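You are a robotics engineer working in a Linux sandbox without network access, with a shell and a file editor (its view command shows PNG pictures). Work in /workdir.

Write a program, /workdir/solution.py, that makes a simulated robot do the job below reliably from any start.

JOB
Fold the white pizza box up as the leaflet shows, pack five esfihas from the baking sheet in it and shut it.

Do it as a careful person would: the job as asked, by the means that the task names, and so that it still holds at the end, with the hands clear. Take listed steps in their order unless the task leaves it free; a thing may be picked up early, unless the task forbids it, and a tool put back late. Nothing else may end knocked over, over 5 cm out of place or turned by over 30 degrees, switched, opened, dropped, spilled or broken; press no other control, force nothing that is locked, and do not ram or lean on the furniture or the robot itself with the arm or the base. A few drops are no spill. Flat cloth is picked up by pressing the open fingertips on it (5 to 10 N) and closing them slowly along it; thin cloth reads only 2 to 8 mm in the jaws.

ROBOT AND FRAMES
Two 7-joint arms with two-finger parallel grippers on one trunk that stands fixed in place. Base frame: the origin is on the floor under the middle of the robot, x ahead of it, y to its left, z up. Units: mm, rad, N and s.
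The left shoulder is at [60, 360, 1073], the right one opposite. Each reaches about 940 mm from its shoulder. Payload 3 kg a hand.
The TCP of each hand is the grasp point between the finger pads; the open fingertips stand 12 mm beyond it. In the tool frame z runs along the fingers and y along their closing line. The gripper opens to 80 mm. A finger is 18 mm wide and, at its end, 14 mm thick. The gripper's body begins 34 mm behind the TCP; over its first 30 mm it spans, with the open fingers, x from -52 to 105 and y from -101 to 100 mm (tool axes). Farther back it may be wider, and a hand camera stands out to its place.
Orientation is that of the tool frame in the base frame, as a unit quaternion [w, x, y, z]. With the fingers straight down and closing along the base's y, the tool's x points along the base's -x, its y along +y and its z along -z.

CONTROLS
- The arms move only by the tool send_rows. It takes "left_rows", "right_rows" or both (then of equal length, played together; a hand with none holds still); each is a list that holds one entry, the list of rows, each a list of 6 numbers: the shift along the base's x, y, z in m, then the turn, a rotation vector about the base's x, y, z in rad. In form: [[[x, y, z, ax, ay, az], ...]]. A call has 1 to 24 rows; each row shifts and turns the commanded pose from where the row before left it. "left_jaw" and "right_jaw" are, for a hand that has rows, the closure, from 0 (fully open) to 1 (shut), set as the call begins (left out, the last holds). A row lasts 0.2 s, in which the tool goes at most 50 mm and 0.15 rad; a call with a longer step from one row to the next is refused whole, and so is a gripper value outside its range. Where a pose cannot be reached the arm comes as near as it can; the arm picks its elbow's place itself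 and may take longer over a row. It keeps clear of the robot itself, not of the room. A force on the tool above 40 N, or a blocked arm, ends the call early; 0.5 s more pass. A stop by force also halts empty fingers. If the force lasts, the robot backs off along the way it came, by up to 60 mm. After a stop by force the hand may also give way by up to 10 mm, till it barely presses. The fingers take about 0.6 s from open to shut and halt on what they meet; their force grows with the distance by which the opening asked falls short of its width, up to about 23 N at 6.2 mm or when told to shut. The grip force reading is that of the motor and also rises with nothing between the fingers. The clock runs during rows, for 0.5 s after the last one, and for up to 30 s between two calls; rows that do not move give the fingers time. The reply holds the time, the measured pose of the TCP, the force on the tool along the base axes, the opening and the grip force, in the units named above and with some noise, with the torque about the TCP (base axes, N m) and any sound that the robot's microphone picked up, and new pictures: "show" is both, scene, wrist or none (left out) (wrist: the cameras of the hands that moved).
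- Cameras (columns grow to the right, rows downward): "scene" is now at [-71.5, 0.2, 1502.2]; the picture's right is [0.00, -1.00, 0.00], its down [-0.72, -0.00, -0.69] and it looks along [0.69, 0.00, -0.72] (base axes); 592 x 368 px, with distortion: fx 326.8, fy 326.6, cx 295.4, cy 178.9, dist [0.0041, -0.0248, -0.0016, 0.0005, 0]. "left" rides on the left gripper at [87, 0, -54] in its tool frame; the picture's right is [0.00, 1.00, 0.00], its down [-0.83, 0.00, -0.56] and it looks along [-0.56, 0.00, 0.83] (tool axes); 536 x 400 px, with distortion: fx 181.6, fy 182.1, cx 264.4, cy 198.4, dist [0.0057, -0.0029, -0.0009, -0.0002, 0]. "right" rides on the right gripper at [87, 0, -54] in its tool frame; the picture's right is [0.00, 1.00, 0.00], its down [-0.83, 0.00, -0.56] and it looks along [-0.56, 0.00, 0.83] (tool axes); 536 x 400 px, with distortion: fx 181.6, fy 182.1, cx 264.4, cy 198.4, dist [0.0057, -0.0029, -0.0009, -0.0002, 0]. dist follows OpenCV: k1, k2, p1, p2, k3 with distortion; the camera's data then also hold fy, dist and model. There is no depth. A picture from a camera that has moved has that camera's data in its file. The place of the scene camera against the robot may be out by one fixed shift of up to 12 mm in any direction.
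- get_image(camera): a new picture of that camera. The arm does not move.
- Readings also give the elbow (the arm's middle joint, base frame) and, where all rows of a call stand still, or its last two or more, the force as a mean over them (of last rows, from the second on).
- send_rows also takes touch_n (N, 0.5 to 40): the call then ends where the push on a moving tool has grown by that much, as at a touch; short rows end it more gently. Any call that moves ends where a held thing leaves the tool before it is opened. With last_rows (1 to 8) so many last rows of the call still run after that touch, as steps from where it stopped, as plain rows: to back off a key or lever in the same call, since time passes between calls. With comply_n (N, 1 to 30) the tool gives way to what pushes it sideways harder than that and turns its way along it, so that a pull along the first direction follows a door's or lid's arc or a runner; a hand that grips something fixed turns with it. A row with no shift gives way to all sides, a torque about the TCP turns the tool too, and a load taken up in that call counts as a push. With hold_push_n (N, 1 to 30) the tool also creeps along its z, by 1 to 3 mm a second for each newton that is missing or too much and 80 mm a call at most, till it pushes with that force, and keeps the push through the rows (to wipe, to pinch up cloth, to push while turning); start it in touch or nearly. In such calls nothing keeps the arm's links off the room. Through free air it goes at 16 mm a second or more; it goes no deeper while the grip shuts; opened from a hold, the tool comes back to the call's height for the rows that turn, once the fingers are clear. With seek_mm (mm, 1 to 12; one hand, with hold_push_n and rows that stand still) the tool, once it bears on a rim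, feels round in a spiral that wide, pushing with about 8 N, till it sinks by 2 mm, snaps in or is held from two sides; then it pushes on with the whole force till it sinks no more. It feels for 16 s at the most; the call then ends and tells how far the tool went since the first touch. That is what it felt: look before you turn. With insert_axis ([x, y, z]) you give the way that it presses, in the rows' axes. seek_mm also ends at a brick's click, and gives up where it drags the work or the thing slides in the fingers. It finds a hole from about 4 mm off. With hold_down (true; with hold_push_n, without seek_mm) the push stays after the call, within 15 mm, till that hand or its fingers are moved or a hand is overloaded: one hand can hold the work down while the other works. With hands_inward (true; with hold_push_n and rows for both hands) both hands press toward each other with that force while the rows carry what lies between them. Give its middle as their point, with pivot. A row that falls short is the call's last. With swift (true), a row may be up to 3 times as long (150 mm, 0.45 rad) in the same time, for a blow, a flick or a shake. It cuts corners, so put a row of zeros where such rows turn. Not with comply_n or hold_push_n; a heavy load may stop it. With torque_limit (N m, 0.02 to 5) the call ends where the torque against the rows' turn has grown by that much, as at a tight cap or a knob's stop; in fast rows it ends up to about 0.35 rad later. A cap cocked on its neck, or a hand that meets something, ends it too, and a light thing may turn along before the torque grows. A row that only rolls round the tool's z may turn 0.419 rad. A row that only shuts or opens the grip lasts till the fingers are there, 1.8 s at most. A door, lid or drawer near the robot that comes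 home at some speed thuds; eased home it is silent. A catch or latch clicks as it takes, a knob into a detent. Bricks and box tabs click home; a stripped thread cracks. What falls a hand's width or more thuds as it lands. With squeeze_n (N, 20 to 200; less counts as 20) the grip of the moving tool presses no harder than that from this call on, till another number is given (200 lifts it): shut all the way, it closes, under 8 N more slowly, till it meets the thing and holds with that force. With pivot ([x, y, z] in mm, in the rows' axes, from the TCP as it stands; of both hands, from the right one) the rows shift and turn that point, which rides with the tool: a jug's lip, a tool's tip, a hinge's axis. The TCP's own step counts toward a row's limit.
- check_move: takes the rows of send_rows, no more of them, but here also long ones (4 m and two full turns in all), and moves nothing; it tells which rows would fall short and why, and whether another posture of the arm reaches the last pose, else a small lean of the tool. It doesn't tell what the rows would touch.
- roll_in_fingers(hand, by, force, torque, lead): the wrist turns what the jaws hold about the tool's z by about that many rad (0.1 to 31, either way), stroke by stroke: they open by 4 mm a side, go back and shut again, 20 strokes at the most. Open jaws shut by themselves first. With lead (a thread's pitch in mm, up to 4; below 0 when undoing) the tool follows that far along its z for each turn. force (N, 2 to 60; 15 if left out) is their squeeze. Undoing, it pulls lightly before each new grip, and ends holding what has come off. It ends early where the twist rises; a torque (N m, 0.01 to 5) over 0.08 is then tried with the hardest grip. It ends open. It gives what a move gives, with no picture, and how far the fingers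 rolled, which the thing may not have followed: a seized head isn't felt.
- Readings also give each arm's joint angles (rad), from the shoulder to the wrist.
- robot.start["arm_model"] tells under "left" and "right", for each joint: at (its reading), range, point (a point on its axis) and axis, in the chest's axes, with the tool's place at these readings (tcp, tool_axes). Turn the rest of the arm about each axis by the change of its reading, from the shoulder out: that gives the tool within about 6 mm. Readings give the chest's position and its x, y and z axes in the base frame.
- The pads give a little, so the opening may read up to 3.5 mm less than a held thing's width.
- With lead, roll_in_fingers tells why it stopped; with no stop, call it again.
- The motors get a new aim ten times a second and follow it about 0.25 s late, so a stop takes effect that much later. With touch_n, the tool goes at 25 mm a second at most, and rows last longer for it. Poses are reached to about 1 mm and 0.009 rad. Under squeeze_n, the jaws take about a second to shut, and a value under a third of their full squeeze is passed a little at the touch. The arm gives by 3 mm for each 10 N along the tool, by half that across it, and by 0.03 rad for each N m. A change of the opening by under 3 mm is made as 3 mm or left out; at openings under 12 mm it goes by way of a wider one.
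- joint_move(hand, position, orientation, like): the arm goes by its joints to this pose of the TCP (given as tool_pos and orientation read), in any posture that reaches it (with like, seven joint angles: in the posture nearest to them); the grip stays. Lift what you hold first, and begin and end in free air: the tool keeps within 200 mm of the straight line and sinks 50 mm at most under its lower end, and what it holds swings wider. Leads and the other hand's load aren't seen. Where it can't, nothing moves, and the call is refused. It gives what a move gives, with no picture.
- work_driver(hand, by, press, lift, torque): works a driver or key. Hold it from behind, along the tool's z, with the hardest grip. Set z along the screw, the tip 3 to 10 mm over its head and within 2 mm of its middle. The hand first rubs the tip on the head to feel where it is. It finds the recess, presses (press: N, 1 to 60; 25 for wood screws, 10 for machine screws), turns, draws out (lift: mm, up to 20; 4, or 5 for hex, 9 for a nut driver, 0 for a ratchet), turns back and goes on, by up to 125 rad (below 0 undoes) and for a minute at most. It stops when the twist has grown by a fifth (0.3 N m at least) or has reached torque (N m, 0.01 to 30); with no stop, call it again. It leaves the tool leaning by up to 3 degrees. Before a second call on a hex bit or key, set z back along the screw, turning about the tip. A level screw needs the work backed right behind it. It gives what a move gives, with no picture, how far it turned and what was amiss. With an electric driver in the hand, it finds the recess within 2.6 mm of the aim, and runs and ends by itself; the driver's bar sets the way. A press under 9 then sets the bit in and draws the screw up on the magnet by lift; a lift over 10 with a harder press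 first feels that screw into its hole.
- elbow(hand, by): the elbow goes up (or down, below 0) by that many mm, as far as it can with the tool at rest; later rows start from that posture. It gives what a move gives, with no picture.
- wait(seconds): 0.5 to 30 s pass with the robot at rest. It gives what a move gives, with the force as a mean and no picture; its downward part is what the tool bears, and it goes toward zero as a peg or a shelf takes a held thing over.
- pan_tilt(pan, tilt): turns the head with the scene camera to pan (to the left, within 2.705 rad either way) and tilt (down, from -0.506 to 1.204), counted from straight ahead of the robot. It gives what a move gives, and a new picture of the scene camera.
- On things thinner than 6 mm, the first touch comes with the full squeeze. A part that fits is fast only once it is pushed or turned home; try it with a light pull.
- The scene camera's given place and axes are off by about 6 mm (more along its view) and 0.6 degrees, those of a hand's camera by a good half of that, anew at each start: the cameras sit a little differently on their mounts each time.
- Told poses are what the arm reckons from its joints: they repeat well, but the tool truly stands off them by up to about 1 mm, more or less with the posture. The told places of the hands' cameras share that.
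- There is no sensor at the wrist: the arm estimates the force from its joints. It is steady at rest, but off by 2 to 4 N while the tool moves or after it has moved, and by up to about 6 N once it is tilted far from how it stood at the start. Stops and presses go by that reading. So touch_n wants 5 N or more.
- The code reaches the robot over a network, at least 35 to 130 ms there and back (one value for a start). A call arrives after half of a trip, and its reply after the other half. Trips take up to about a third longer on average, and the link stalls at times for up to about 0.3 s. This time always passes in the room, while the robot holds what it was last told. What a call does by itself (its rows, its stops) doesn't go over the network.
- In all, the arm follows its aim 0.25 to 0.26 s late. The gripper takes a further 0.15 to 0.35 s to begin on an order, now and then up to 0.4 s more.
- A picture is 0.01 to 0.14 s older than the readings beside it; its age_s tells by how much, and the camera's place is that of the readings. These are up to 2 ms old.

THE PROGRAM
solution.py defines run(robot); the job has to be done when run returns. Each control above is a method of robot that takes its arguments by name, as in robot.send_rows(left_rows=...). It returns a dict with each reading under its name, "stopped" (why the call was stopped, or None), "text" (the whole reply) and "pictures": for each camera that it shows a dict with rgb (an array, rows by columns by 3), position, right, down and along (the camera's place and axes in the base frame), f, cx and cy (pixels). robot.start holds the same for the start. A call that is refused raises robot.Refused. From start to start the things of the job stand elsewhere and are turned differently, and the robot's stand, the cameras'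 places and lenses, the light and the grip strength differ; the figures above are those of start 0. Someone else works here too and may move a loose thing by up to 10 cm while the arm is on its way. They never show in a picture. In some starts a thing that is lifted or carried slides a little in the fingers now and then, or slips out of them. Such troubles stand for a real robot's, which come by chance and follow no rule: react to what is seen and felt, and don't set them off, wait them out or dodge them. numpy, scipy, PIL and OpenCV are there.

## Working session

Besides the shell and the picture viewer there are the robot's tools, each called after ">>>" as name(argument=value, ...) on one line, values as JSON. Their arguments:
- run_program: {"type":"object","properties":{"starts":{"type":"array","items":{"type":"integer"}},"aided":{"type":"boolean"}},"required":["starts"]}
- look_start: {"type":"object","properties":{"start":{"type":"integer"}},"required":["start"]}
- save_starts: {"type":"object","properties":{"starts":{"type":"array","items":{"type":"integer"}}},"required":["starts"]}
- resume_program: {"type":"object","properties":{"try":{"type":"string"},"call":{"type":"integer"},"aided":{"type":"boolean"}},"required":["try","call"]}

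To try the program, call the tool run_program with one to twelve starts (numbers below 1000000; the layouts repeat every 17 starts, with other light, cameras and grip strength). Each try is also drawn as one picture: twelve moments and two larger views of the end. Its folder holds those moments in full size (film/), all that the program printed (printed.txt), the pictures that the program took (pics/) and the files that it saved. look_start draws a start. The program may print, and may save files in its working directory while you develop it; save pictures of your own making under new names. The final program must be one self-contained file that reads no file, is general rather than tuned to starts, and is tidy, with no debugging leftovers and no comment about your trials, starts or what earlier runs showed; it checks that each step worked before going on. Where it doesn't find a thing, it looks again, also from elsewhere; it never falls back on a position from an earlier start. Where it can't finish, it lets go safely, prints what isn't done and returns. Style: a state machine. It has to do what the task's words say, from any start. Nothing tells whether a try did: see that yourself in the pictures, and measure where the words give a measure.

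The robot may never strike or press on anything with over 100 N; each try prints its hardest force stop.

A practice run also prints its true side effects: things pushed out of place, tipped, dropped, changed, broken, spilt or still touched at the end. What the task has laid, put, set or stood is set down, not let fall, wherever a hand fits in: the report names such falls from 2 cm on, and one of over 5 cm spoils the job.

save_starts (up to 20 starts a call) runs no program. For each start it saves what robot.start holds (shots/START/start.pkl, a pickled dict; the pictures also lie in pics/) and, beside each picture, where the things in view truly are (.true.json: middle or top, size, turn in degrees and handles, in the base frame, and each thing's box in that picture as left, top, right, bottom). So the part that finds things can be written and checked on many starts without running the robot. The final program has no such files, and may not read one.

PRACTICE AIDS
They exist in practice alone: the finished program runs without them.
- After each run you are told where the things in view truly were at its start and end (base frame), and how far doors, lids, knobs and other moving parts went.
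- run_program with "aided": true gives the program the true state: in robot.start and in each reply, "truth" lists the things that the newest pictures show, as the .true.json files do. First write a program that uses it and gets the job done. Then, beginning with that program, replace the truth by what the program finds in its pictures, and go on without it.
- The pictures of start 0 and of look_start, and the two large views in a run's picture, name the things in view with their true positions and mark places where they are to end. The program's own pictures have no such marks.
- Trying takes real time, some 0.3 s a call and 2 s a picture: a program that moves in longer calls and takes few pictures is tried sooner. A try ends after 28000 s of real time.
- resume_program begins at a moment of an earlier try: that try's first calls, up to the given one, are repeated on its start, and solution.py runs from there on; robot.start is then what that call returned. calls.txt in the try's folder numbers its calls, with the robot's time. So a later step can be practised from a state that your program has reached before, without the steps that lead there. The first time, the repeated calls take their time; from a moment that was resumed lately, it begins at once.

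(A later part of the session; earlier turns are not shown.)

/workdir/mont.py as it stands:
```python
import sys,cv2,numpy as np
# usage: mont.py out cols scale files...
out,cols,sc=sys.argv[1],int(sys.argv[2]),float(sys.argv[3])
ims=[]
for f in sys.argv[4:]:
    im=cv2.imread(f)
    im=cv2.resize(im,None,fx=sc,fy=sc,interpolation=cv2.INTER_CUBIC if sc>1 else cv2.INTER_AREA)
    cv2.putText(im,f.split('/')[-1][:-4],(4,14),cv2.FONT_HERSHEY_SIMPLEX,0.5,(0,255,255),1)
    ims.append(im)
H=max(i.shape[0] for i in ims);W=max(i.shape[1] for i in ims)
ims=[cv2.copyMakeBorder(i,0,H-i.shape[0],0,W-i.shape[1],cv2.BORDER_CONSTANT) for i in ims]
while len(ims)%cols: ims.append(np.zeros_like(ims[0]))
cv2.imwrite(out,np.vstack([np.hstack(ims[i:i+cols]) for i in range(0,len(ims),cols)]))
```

View /workdir/tmp/a.png

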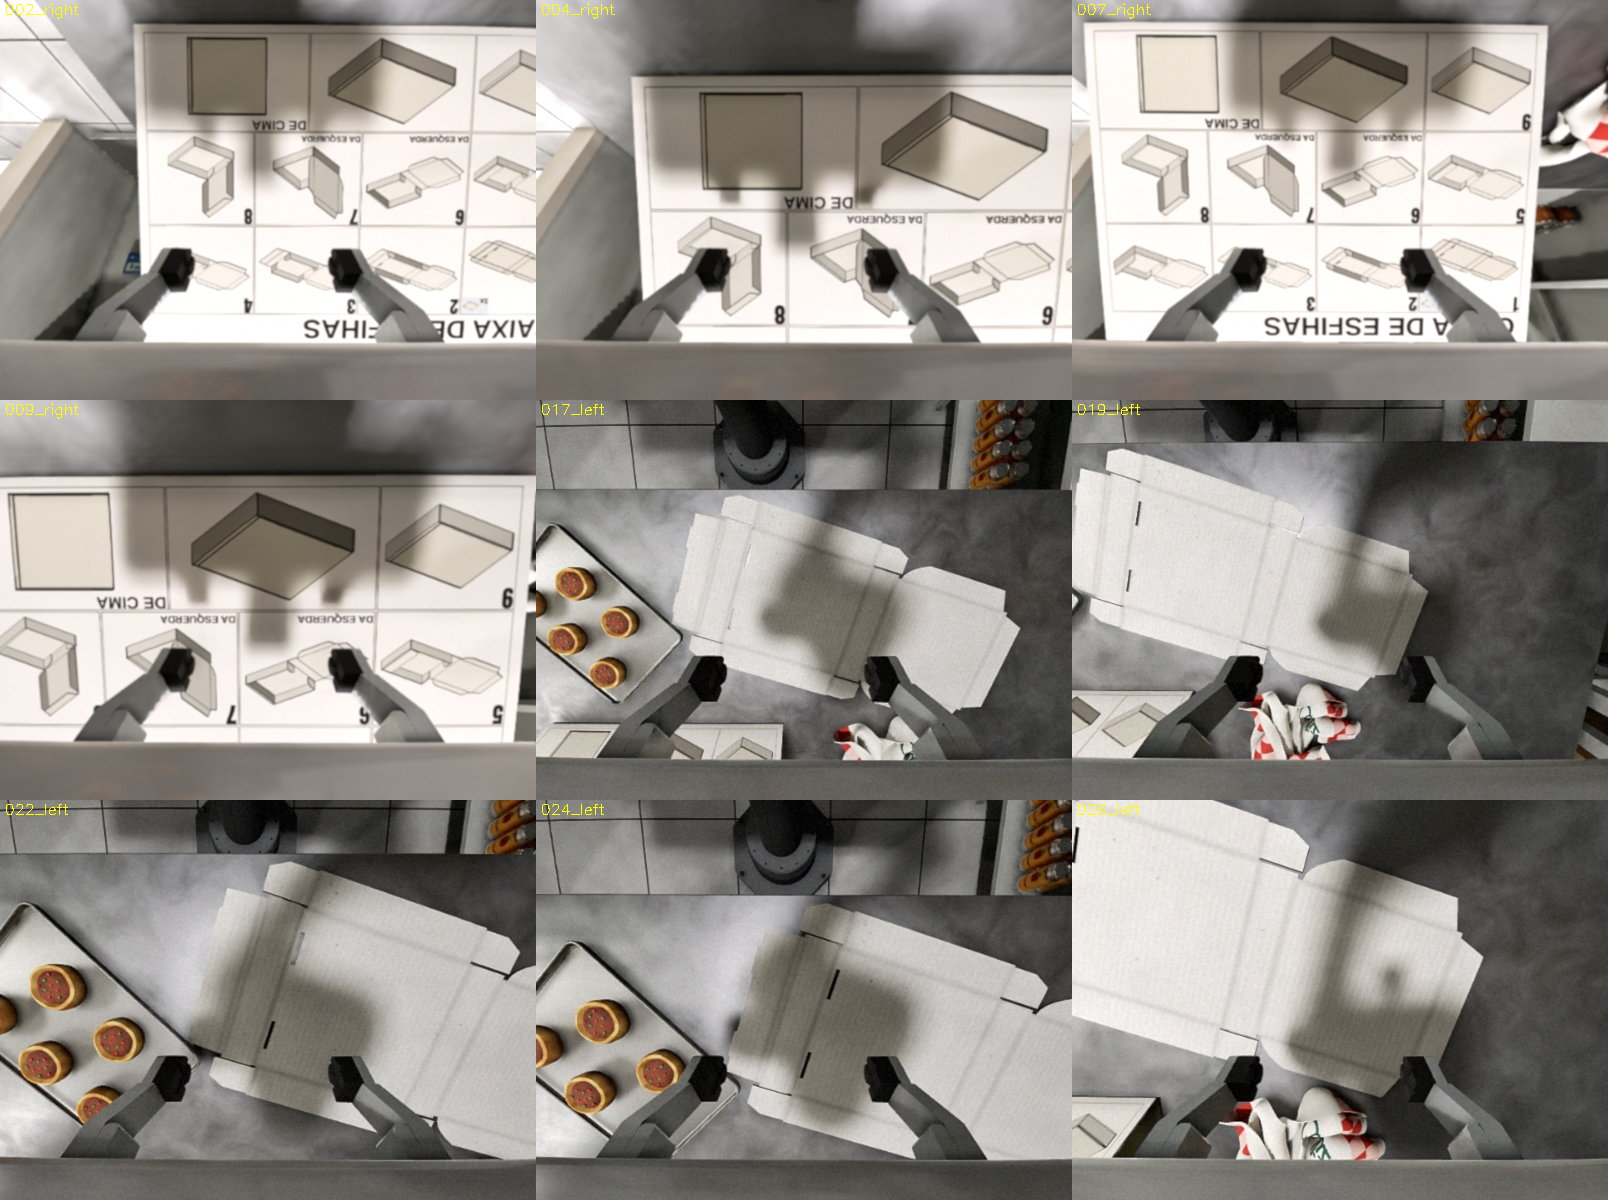

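```bash
cd /workdir; python3 -c "
import cv2,numpy as np
a=cv2.imread('runs/002_start0/pics/007_right.png')[::-1,::-1]
a=cv2.resize(a[55:385,50:530],None,fx=3.4,fy=3.4,interpolation=cv2.INTER_CUBIC)
cv2.imwrite('tmp/a.png',a)
"
```

```text
(no output)
```

View /workdir/tmp/a.png

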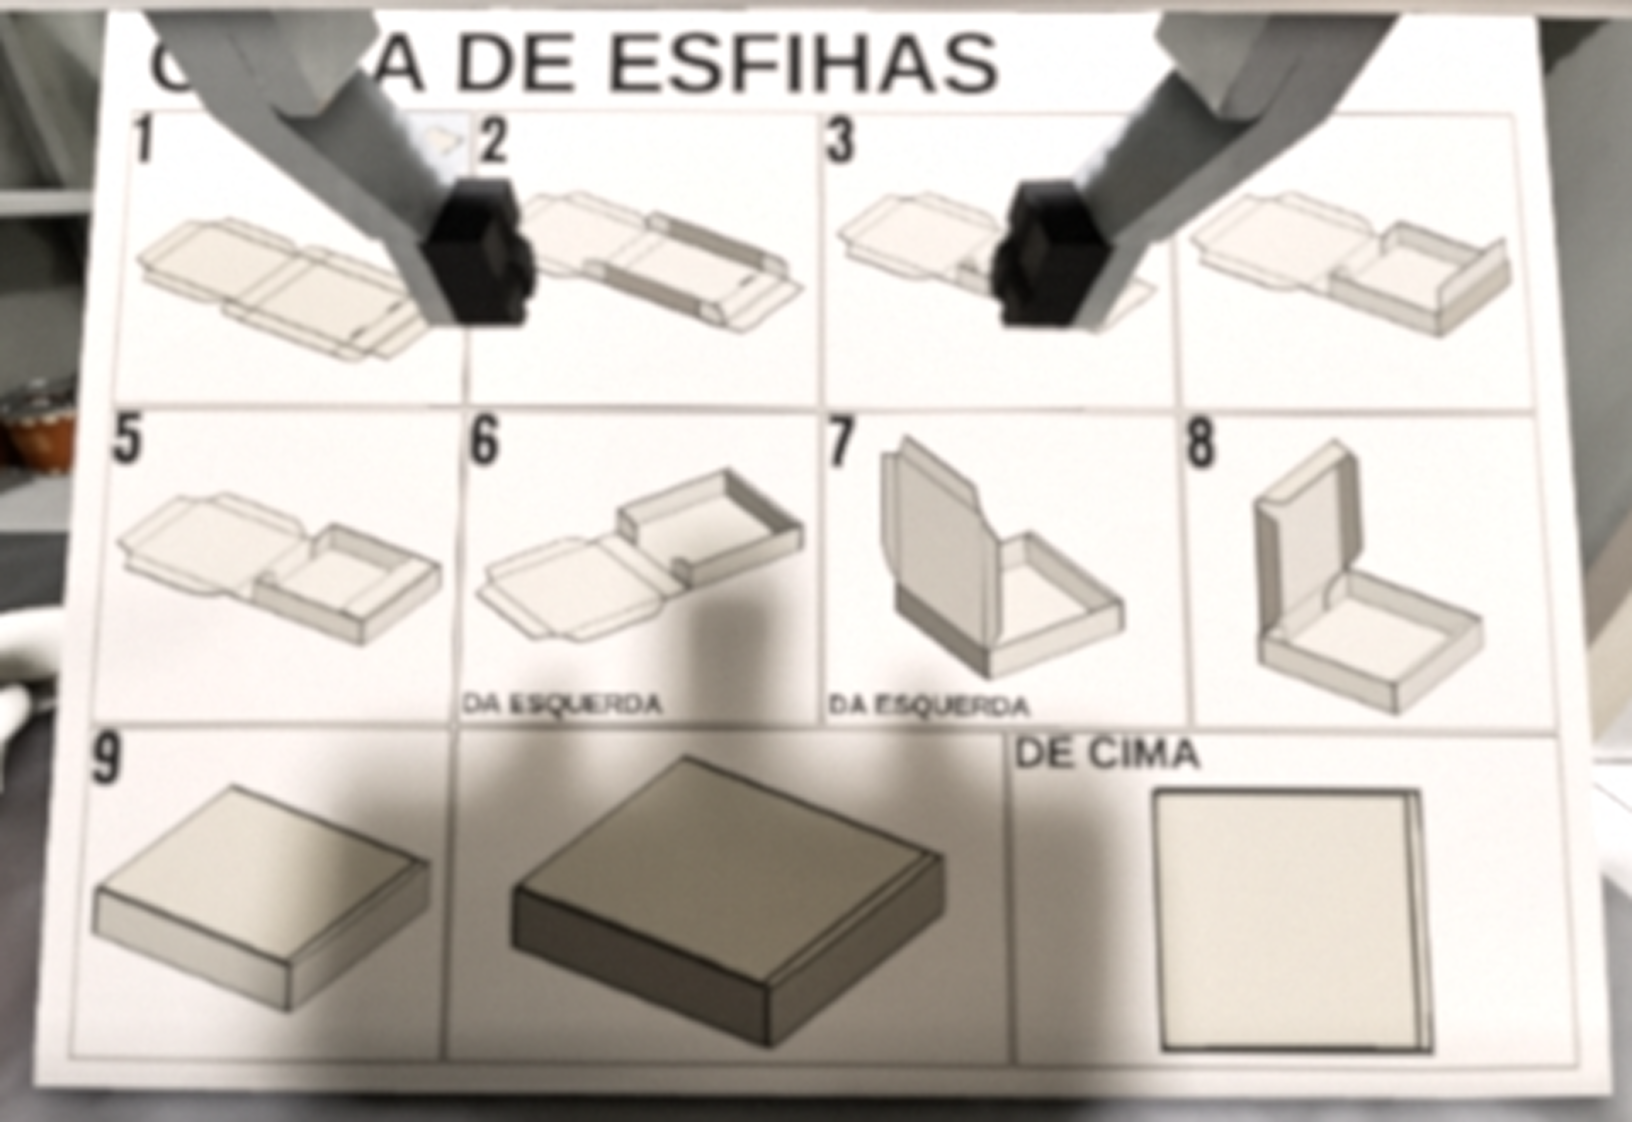

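```bash
cd /workdir; python3 -c "
import cv2
for f in ['film.png','film/11_27s.png','film/05_20s.png']: print(cv2.imread('runs/002_start0/'+f).shape)"
```

```text
(1000, 1280, 3)
(400, 640, 3)
(400, 640, 3)
```

View /workdir/runs/002_start0/film.png

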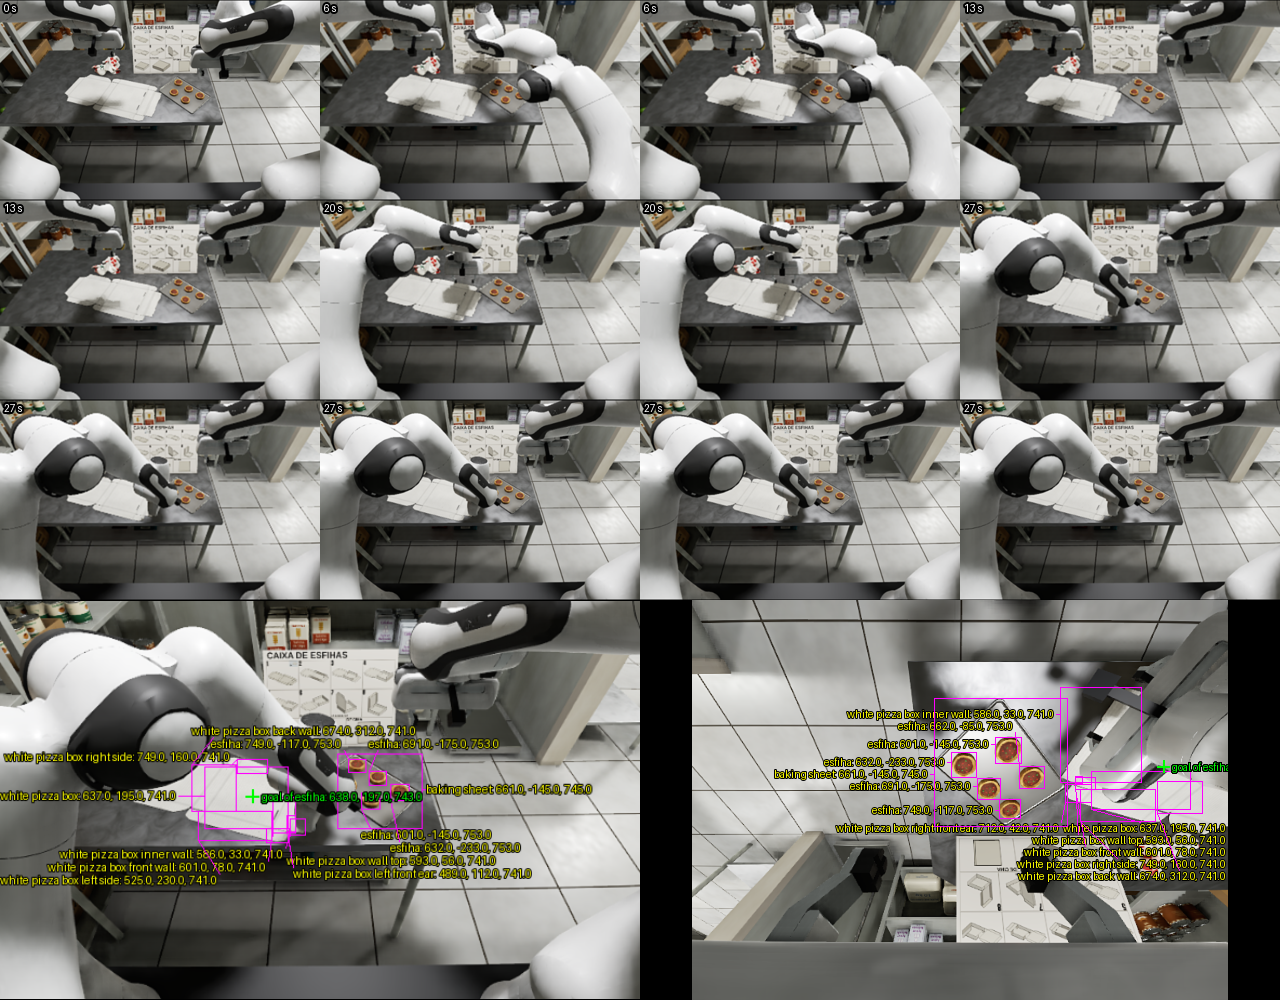

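```bash
cd /workdir; cat > vis.py <<'EOF'
import cv2,numpy as np,json,pickle
def project(p,P):
    P=np.asarray(P,float); d=P-np.asarray(p['position'])
    z=d@np.asarray(p['along']); z=np.where(z<1,1e-3,z); x=d@np.asarray(p['right'])/z; y=d@np.asarray(p['down'])/z
    k1,k2,p1,p2,k3=p['dist']; r2=np.minimum(x*x+y*y,4); s=1+k1*r2+k2*r2*r2+k3*r2**3
    xd=x*s+2*p1*x*y+p2*(r2+2*x*x); yd=y*s+p1*(r2+2*y*y)+2*p2*x*y
    return np.stack([p['f']*xd+p['cx'],p['fy']*yd+p['cy']],-1)
def rect(p,org,ex,ey,w,h,res):
    u,v=np.meshgrid(np.arange(int(w/res))*res,np.arange(int(h/res))*res)
    P=np.asarray(org,float)+u[...,None]*np.asarray(ex,float)+v[...,None]*np.asarray(ey,float)
    m=project(p,P).astype(np.float32)
    return cv2.remap(p['rgb'],m[...,0],m[...,1],cv2.INTER_CUBIC)
def load(f):
    p=json.load(open(f[:-4]+'.json')); p['rgb']=cv2.imread(f)[...,::-1].copy(); return p
EOF
python3 -c "
from vis import *
ims=[]
for i in range(17):
    s=pickle.load(open(f'shots/{i}/start.pkl','rb'))
    im=rect(s['pictures']['scene'],[1100,900,741],[0,-1,0],[-1,0,0],1400,800,3.2)[...,::-1].copy()
    for x in range(300,1101,100): cv2.line(im,(0,int((1100-x)/3.2)),(10 if x%500 else 500,int((1100-x)/3.2)),(0,255,0),1)
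    for y in range(-500,901,100): cv2.line(im,(int((900-y)/3.2),250),(int((900-y)/3.2),240 if y else 0),(0,255,0),1)
    cv2.putText(im,str(i),(14,14),0,0.5,(0,255,255),1)
    ims.append(im)
while len(ims)%4: ims.append(ims[0]*0)
cv2.imwrite('tmp/a.png',np.vstack([np.hstack(ims[i:i+4]) for i in range(0,20,4)]))
a=np.radians(-17.3); ex=np.array([np.cos(a),np.sin(a),0]); ey=np.array([-np.sin(a),np.cos(a),0]); c=np.array([637.2,195,743])
o=[]
for n,y0 in (('022',-210),('026',90)):
    p=load(f'runs/002_start0/pics/{n}_left.png')
    im=rect(p,c-160*ex+y0*ey,ey,ex,300,320,0.35)[...,::-1].copy()
    for x in range(-160,160,20): cv2.putText(im,str(x),(0,int((x+160)/.35)+4),0,0.4,(0,0,255),1); cv2.line(im,(30,int((x+160)/.35)),(40,int((x+160)/.35)),(0,0,255))
    for y in range(y0,y0+300,20): cv2.putText(im,str(y),(int((y-y0)/.35)-10,12),0,0.4,(0,0,255),1); cv2.line(im,(int((y-y0)/.35),14),(int((y-y0)/.35),24),(0,0,255))
    o.append(im)
cv2.imwrite('tmp/b.png',np.hstack(o))
"
```

```text
(no output)
```

View /workdir/tmp/a.png

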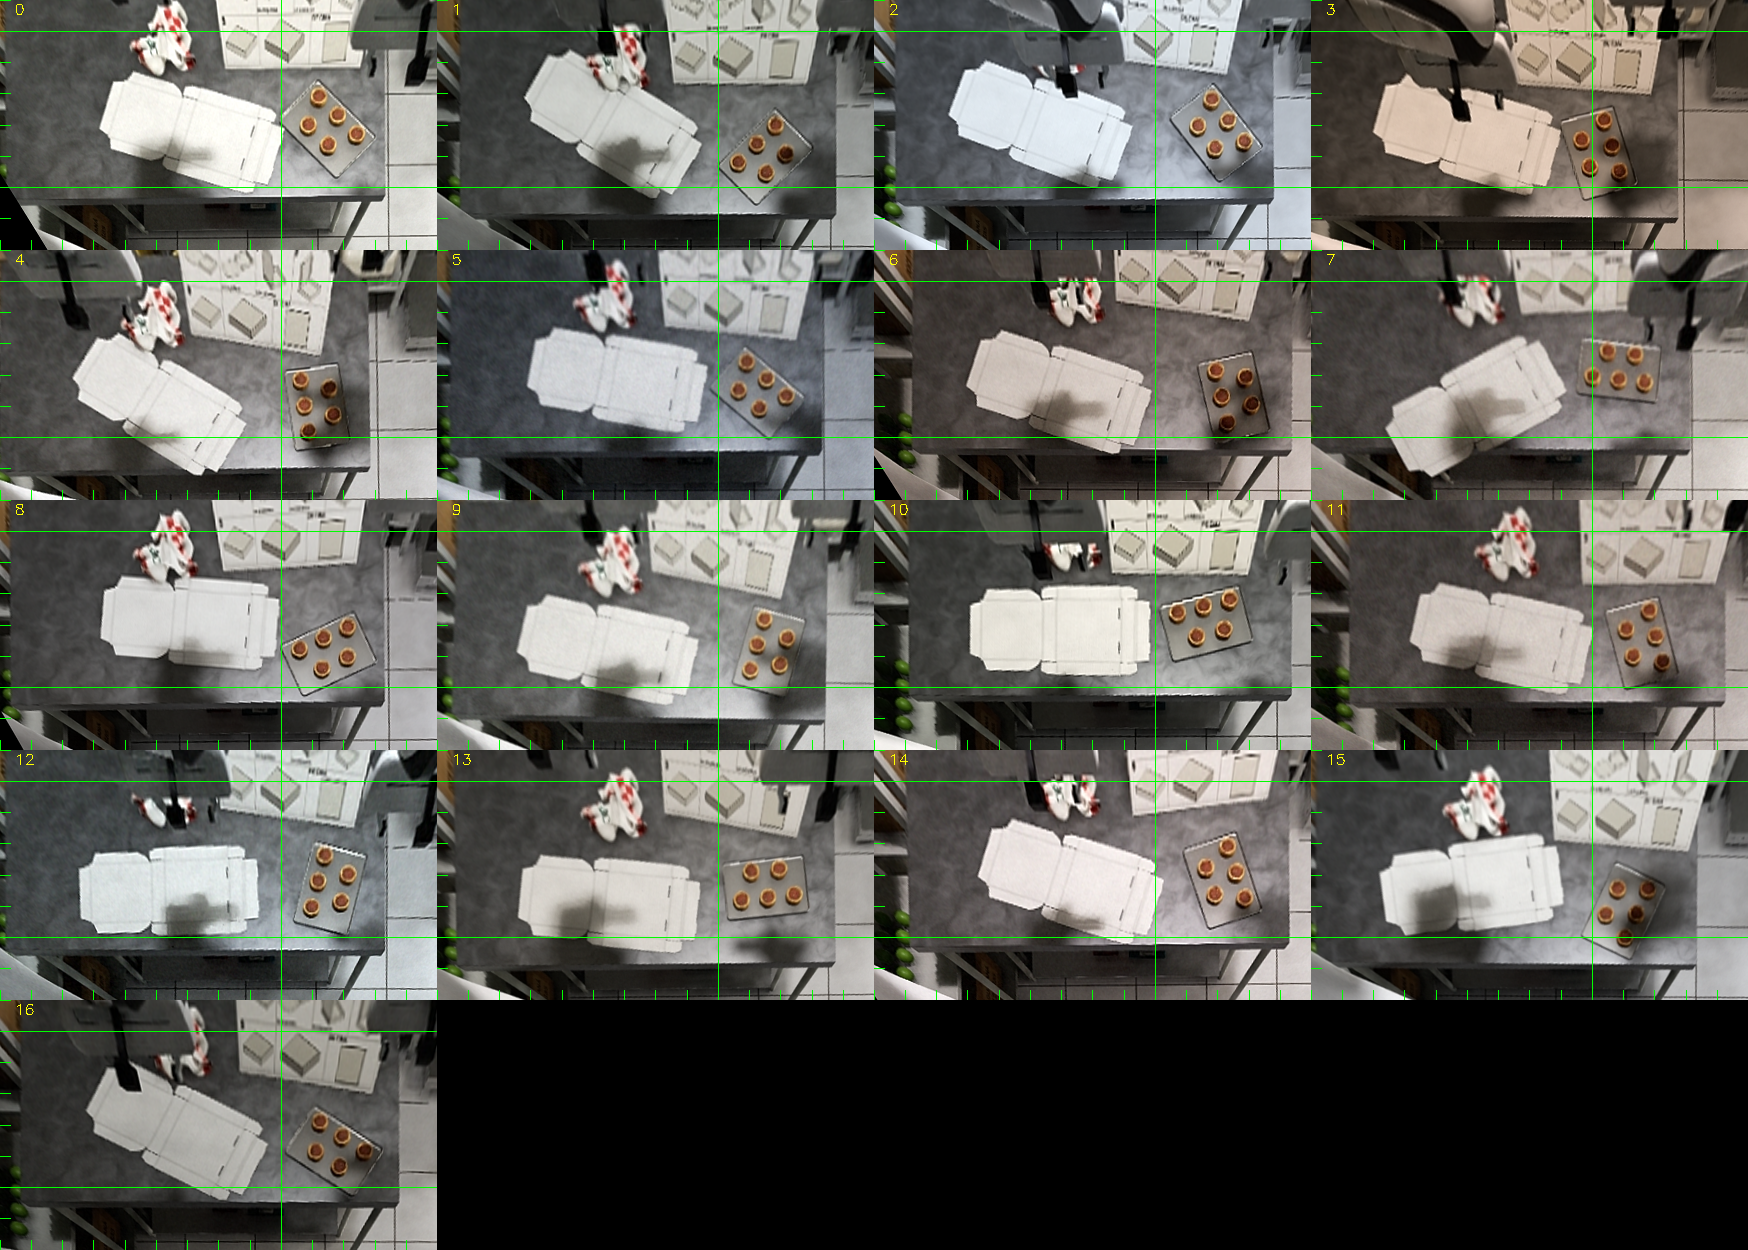

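View /workdir/tmp/b.png

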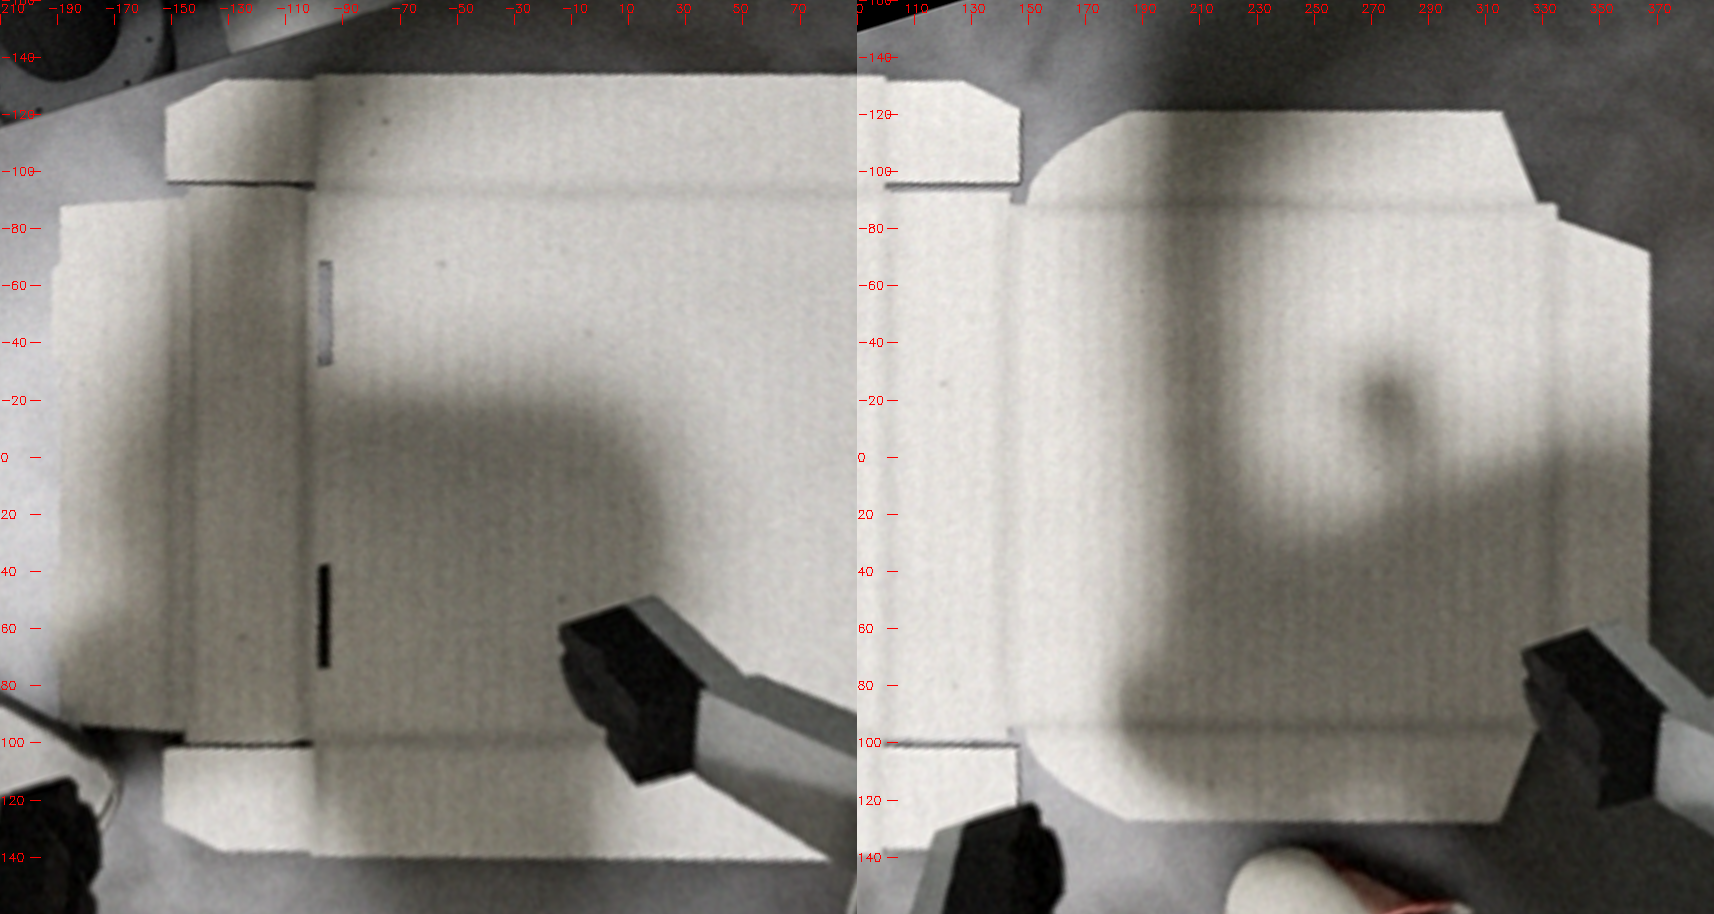

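```bash
cd /workdir
cat > lib.py <<'EOF'
import numpy as np, pickle
from scipy.spatial.transform import Rotation as Rot
np.set_printoptions(precision=1,suppress=True,linewidth=200)
def q2R(q): return Rot.from_quat([q[1],q[2],q[3],q[0]]).as_matrix()
DOWN=np.diag([-1.,1,-1])
def rv(v): return Rot.from_rotvec(v).as_matrix()
def Rx(d): return rv([np.radians(d),0,0])
def Ry(d): return rv([0,np.radians(d),0])
def Rz(d): return rv([0,0,np.radians(d)])
A=lambda *v: np.array(v,float)
class Bot:
    def __init__(s,robot):
        s.robot=robot; s.r=robot.start; s.T={}; s.note(s.r)
    def note(s,r):
        s.r=r
        tr=r.get('truth')
        if tr:
            if isinstance(tr,dict): tr=tr.get('things',tr)
            s.fresh=set()
            for t in tr:
                k=t['name'].replace('white pizza box','').strip() or 'box'
                s.T[k]=t; s.fresh.add(k)
        return r
    def pose(s,h): return np.array(s.r[h+'_tool_pos']),q2R(s.r[h+'_orientation'])
    def F(s,h): return np.array(s.r[h+'_ft_force'])
    def angles(s): return ' '.join(f"{k}={t['now']:.0f}" for k,t in s.T.items() if 'now' in t and k in s.fresh and abs(t['now'])>0.5)+f" box{s.T['box']['centre']} {s.T['box']['yaw']} t{s.T['box']['tilt']}"
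    def rows(s,h,way,step,turn):
        p0,R0=s.pose(h); out=[]
        for p,R in way:
            d=np.array(p)-p0; w=Rot.from_matrix(R@R0.T).as_rotvec()
            n=int(max(1,np.ceil(max(np.linalg.norm(d)/step,np.linalg.norm(w)/turn))))
            out+=[list(d/n/1000)+list(w/n)]*n; p0,R0=np.array(p),R
        return out
    def path(s,h,way,jaw=None,step=45,turn=0.14,**kw):
        rows=s.rows(h,way,step,turn)
        for i in range(0,len(rows),24):
            a={h+'_rows':[rows[i:i+24]]}
            if jaw is not None: a[h+'_jaw']=jaw
            s.note(s.robot.send_rows(**a,**kw))
            if s.r['stopped']: print('  STOP',h,s.r['stopped']); break
        e=s.pose(h)[0]-way[-1][0]
        if np.linalg.norm(e)>4 and not s.r['stopped'] and 'hold_push_n' not in kw: print('  SHORT',h,e,s.r['text'][:200])
        return s.r
    def go(s,h,p,R,**kw): return s.path(h,[(p,R)],**kw)
    def still(s,h,n,jaw=None,**kw):
        a={h+'_rows':[[[0]*6]*n]}
        if jaw is not None: a[h+'_jaw']=jaw
        return s.note(s.robot.send_rows(**a,**kw))
    def pic(s,c): return s.note(s.robot.get_image(camera=c))['pictures'][c]
    def log(s,tag,h):
        print(f"{tag} t={s.r['time_s']} {h[0]} p={s.pose(h)[0]} F={s.F(h)} gap={s.r[h+'_finger_gap']} |",s.angles())
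EOF
cat > e.py <<'EOF'
def run(robot):
    b=Bot(robot)
    print(type(robot.start['truth']), len(robot.start['truth']))
    c=A(*b.T['box']['centre']); yaw=b.T['box']['yaw']
    # look at the left hand from the right camera
    b.go('left',A(560,60,900),DOWN,jaw=1)
    b.go('right',A(560,-160,830),Rz(90)@Ry(-50)@DOWN,jaw=0); b.pic('right')
    b.go('left',A(560,60,900),Rz(90)@DOWN,jaw=0.5); b.pic('right')
    b.go('right',A(500,-250,1000),DOWN)
    R=Rz(yaw)@DOWN
    b.go('left',c+A(0,0,40),R,jaw=0); b.log('above','left')
    b.go('left',c+A(0,0,5),R,touch_n=5,step=3); b.log('touch','left')
    b.still('left',3); b.log('still','left')
    b.still('left',8,hold_push_n=10); b.log('push','left'); print(b.r['text'])
    p=b.pose('left')[0]
    b.go('left',A(580,190,p[2]),DOWN,step=10,turn=0.04,hold_push_n=10); b.log('drag','left')
    b.pic('scene'); b.log('drag','left')
    b.still('left',3); b.log('still','left')
    b.go('left',A(580,190,900),DOWN); b.pic('left'); b.log('up','left')
EOF
cat > mk.sh <<'EOF'
#!/bin/bash
cat lib.py ${1:-e.py} > solution.py; python3 -m py_compile solution.py
EOF
chmod +x mk.sh; ./mk.sh
```

```text
(no output)
```

>>> run_program(starts=[0], aided=true)

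```text
start 0: the program crashed; ended at 5 s after 3 calls; force stops 0; side effects: none; picture: runs/003_start0/film.png
truly, at the start (base frame, mm): white pizza box middle [637.0, 195.0, 741.0], turned -17.0 degrees; esfiha middle [691.0, -175.0, 753.0], turned -85.0 degrees; white pizza box inside top [638.0, 197.0, 743.0], turned -17.0 degrees; esfiha middle [749.0, -117.0, 753.0], turned 135.0 degrees; esfiha middle [662.0, -85.0, 753.0], turned -155.0 degrees; esfiha middle [601.0, -145.0, 753.0], turned -15.0 degrees; esfiha middle [632.0, -233.0, 753.0], turned 55.0 degrees; white pizza box left side middle [525.0, 230.0, 741.0], turned to 0.0 degrees (shut 90.0, open 0.0); white pizza box back wall middle [674.0, 312.0, 741.0], turned to -0.0 degrees (shut 90.0, open 0.0); white pizza box left back ear middle [562.0, 346.0, 741.0], turned to 0.0 degrees (shut 90.0, open 0.0); baking sheet middle [661.0, -145.0, 745.0], turned 135.0 degrees; white pizza box right side middle [749.0, 160.0, 741.0], turned to 0.0 degrees (shut 90.0, open 0.0); white pizza box front wall middle [601.0, 78.0, 741.0], turned to -0.0 degrees (shut 90.0, open 0.0); white pizza box right back ear middle [785.0, 276.0, 741.0], turned to 0.0 degrees (shut 90.0, open 0.0); white pizza box left front ear middle [489.0, 112.0, 741.0], turned to 0.0 degrees (shut 90.0, open 0.0); white pizza box lid middle [709.0, 423.0, 741.0], turned to 0.0 degrees (shut 90.0, open 0.0)
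truly, at the end (base frame, mm): white pizza box middle [637.0, 195.0, 741.0], turned -17.0 degrees; esfiha middle [691.0, -175.0, 753.0], turned -85.0 degrees; white pizza box inside top [638.0, 197.0, 743.0], turned -17.0 degrees; esfiha middle [749.0, -117.0, 753.0], turned 135.0 degrees; esfiha middle [662.0, -85.0, 753.0], turned -155.0 degrees; esfiha middle [601.0, -145.0, 753.0], turned -15.0 degrees; esfiha middle [632.0, -233.0, 753.0], turned 55.0 degrees; baking sheet middle [661.0, -145.0, 745.0], turned 135.0 degrees; white pizza box wall top middle [593.0, 56.0, 741.0], turned to 0.0 degrees (shut 90.0, open 0.0); white pizza box inner wall middle [586.0, 33.0, 741.0], turned to 0.0 degrees (shut 90.0, open 0.0); white pizza box front wall middle [601.0, 78.0, 741.0], turned to -0.0 degrees (shut 90.0, open 0.0); white pizza box left front ear middle [489.0, 112.0, 741.0], turned to 0.0 degrees (shut 90.0, open 0.0); white pizza box right front ear middle [712.0, 42.0, 741.0], turned to 0.0 degrees (shut 90.0, open 0.0); white pizza box left side middle [525.0, 230.0, 741.0], turned to 0.0 degrees (shut 90.0, open 0.0); white pizza box right side middle [749.0, 160.0, 741.0], turned to 0.0 degrees (shut 90.0, open 0.0); white pizza box back wall middle [674.0, 312.0, 741.0], turned to -0.0 degrees (shut 90.0, open 0.0)
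truly, parts that move: white pizza box left side turns from 90 (shut) to 0 (open) degrees: 0 at the start, 0 to 0 on the way, 0 at the end; white pizza box back wall turns from 90 (shut) to 0 (open) degrees: -0 at the start, -0 to -0 on the way, -0 at the end; white pizza box left back ear turns from 90 (shut) to 0 (open) degrees: 0 at the start, 0 to 0 on the way, 0 at the end; white pizza box right side turns from 90 (shut) to 0 (open) degrees: 0 at the start, 0 to 0 on the way, 0 at the end; white pizza box front wall turns from 90 (shut) to 0 (open) degrees: -0 at the start, -0 to -0 on the way, -0 at the end; white pizza box right back ear turns from 90 (shut) to 0 (open) degrees: 0 at the start, 0 to 0 on the way, 0 at the end; white pizza box left front ear turns from 90 (shut) to 0 (open) degrees: 0 at the start, 0 to 0 on the way, 0 at the end; white pizza box lid turns from 90 (shut) to 0 (open) degrees: 0 at the start, 0 to 0 on the way, 0 at the end
<class 'list'> 16
Traceback (most recent call last):
  File "solution.py", line 59, in run
    b.go('left',A(560,60,900),Rz(90)@DOWN,jaw=0.5); b.pic('right')
    ~~~~^^^^^^^^^^^^^^^^^^^^^^^^^^^^^^^^^^^^^^^^^^
  File "solution.py", line 44, in go
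    def go(s,h,p,R,**kw): return s.path(h,[(p,R)],**kw)
                                 ~~~~~~^^^^^^^^^^^^^^^^
  File "solution.py", line 35, in path
    rows=s.rows(h,way,step,turn)
  File "solution.py", line 28, in rows
    p0,R0=s.pose(h); out=[]
          ~~~~~~^^^
  File "solution.py", line 24, in pose
    def pose(s,h): return np.array(s.r[h+'_tool_pos']),q2R(s.r[h+'_orientation'])
                                   ~~~^^^^^^^^^^^^^^^
KeyError: 'left_tool_pos'
```

```bash
cd /workdir; sed -i 's/s.robot=robot; s.r=robot.start; s.T={}; s.note(s.r)/s.robot=robot; s.r={}; s.T={}; s.note(robot.start)/; s/^        s.r=r$/        s.r={**s.r,**r}/' lib.py; ./mk.sh
```

```text
(no output)
```

>>> run_program(starts=[0], aided=true)

```text
start 0: the program ran to its end; ended at 28 s after 15 calls; force stops 0; side effects: none; picture: runs/004_start0/film.png
truly, at the start (base frame, mm): white pizza box middle [637.0, 195.0, 741.0], turned -17.0 degrees; esfiha middle [691.0, -175.0, 753.0], turned -85.0 degrees; white pizza box inside top [638.0, 197.0, 743.0], turned -17.0 degrees; esfiha middle [749.0, -117.0, 753.0], turned 135.0 degrees; esfiha middle [662.0, -85.0, 753.0], turned -155.0 degrees; esfiha middle [601.0, -145.0, 753.0], turned -15.0 degrees; esfiha middle [632.0, -233.0, 753.0], turned 55.0 degrees; white pizza box left side middle [525.0, 230.0, 741.0], turned to 0.0 degrees (shut 90.0, open 0.0); white pizza box back wall middle [674.0, 312.0, 741.0], turned to -0.0 degrees (shut 90.0, open 0.0); white pizza box left back ear middle [562.0, 346.0, 741.0], turned to 0.0 degrees (shut 90.0, open 0.0); baking sheet middle [661.0, -145.0, 745.0], turned 135.0 degrees; white pizza box right side middle [749.0, 160.0, 741.0], turned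 to 0.0 degrees (shut 90.0, open 0.0); white pizza box front wall middle [601.0, 78.0, 741.0], turned to -0.0 degrees (shut 90.0, open 0.0); white pizza box right back ear middle [785.0, 276.0, 741.0], turned to 0.0 degrees (shut 90.0, open 0.0); white pizza box left front ear middle [489.0, 112.0, 741.0], turned to 0.0 degrees (shut 90.0, open 0.0); white pizza box lid middle [709.0, 423.0, 741.0], turned to 0.0 degrees (shut 90.0, open 0.0)
truly, at the end (base frame, mm): white pizza box middle [607.0, 193.0, 741.0], turned -17.0 degrees; esfiha middle [691.0, -175.0, 753.0], turned -85.0 degrees; white pizza box inside top [608.0, 195.0, 743.0], turned -17.0 degrees; esfiha middle [749.0, -117.0, 753.0], turned 135.0 degrees; esfiha middle [662.0, -85.0, 753.0], turned -155.0 degrees; esfiha middle [601.0, -145.0, 753.0], turned -15.0 degrees; esfiha middle [632.0, -233.0, 753.0], turned 55.0 degrees; white pizza box left side middle [495.0, 227.0, 742.0], turned to 0.1 degrees (shut 90.0, open 0.0); white pizza box front wall middle [572.0, 76.0, 742.0], turned to 0.0 degrees (shut 90.0, open 0.0); white pizza box back wall middle [643.0, 310.0, 741.0], turned to 0.0 degrees (shut 90.0, open 0.0); white pizza box wall top middle [565.0, 53.0, 742.0], turned to -0.0 degrees (shut 90.0, open 0.0); white pizza box left front ear middle [459.0, 109.0, 742.0], turned to 0.0 degrees (shut 90.0, open 0.0); white pizza box right side middle [719.0, 159.0, 742.0], turned to 0.1 degrees (shut 90.0, open 0.0); white pizza box left back ear middle [531.0, 343.0, 742.0], turned to 0.1 degrees (shut 90.0, open 0.0); white pizza box inner wall middle [558.0, 31.0, 742.0], turned to -0.0 degrees (shut 90.0, open 0.0); white pizza box right front ear middle [683.0, 40.0, 742.0],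 turned to 0.0 degrees (shut 90.0, open 0.0)
truly, parts that move: white pizza box left side turns from 90 (shut) to 0 (open) degrees: 0 at the start, 0 to 0.1 on the way, 0.1 at the end; white pizza box back wall turns from 90 (shut) to 0 (open) degrees: -0 at the start, -0 to -0 on the way, 0 at the end; white pizza box left back ear turns from 90 (shut) to 0 (open) degrees: 0 at the start, 0 to 0.1 on the way, 0.1 at the end; white pizza box right side turns from 90 (shut) to 0 (open) degrees: 0 at the start, 0 to 0.1 on the way, 0.1 at the end; white pizza box front wall turns from 90 (shut) to 0 (open) degrees: -0 at the start, -0 to -0 on the way, 0 at the end; white pizza box right back ear turns from 90 (shut) to 0 (open) degrees: 0 at the start, 0 to 0 on the way, 0 at the end; white pizza box left front ear turns from 90 (shut) to 0 (open) degrees: 0 at the start, 0 to 0 on the way, 0 at the end; white pizza box lid turns from 90 (shut) to 0 (open) degrees: 0 at the start, 0 to 0 on the way, 0 at the end
<class 'list'> 16
above t=15.8 l p=[636.8 194.5 780.5] F=[0.8 1.9 0.2] gap=80.0 |  box[637.0, 195.0, 741.0] -17.0 t0
  STOP left stopped in row 11 (left hand): the force on the tool changed by as much as was asked; the commanded pose now lies on the row's line, as far along as the tool got
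touch t=18.6 l p=[636.5 194.9 755.6] F=[-0.6  1.2  1.1] gap=80.0 |  box[637.0, 195.0, 741.0] -17.0 t0
still t=19.9 l p=[636.6 194.9 755.6] F=[-0.7  1.1  1.1] gap=80.0 |  box[637.0, 195.0, 741.0] -17.0 t0
push t=22.1 l p=[636.8 194.9 755.5] F=[-4.2  2.1  9.8] gap=80.0 |  box[637.0, 195.0, 741.0] -17.0 t0
time_s: 22.1
left_tool_pos: [636.8, 194.9, 755.5]
left_orientation: [0.002, 0.148, 0.989, 0.0]
left_ft_force: [-4.2, 2.1, 9.8]
left_mean force: [-3.98, 2.08, 9.39]
left_torque: [-0.15, -0.15, -0.01]
left_finger_gap: 80.0
left_gripper_force: 0.0
left_joint angles: [0.119, 0.691, 0.148, 1.983, -0.206, 0.478, 0.12]
left_elbow: [321.1, 316.0, 1263.9]
right_tool_pos: [499.5, -249.7, 1000.3]
right_orientation: [0.002, 0.0, 1.0, -0.001]
right_ft_force: [-2.8, 1.3, 0.4]
right_mean force: [-2.81, 1.37, 0.44]
right_torque: [0.06, -0.25, 0.01]
right_finger_gap: 80.0
right_gripper_force: 0.0
right_joint angles: [0.234, -0.187, 0.012, 2.48, 0.0, 0.846, 0.246]
right_elbow: [80.8, -354.2, 1398.9]
left joints allow a turn about the tool's z of: [4.363, -2.618]
chest position: [-0.4, -0.1, 1073.2]
chest axes: [[1.0, 0.0, 0.0003], [0.0, 1.0, 0.0], [-0.0003, 0.0, 1.0]]
head pan, tilt: [0.002, 0.808]
drag t=24.4 l p=[583.2 190.1 755.3] F=[4.5 0.6 8.6] gap=80.0 |  box[608.0, 193.0, 741.0] -17.0 t0
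drag t=24.4 l p=[583.2 190.1 755.3] F=[4.5 0.6 8.6] gap=80.0 |  box[608.0, 193.0, 741.0] -17.0 t0
still t=25.9 l p=[583.1 190.1 755.3] F=[4.5 0.7 9.4] gap=80.0 |  box[608.0, 193.0, 741.0] -17.0 t0
  SHORT left [-3.1  0.3 -5.2] time_s: 27.4
left_tool_pos: [576.9, 190.3, 894.8]
left_orientation: [-0.002, 0.0, 1.0, -0.001]
left_ft_force: [0.1, 2.2, 0.8]
left_torque: [-0.49, -0.17, -0.1]
left_finger_gap: 80.0
left_gripper_force
up t=27.4 l p=[576.9 190.3 894.8] F=[0.1 2.2 0.8] gap=80.0 |  box[607.0, 193.0, 741.0] -17.0 t0
```

```bash
cd /workdir; ls runs/004_start0/pics; python3 mont.py tmp/a.png 2 1.6 $(ls runs/004_start0/pics/*_right.png | tail -2)
```

```text
000_left.json
000_left.png
000_right.json
000_right.png
000_scene.json
000_scene.png
004_right.json
004_right.png
006_right.json
006_right.png
016_scene.json
016_scene.png
019_left.json
019_left.png
```

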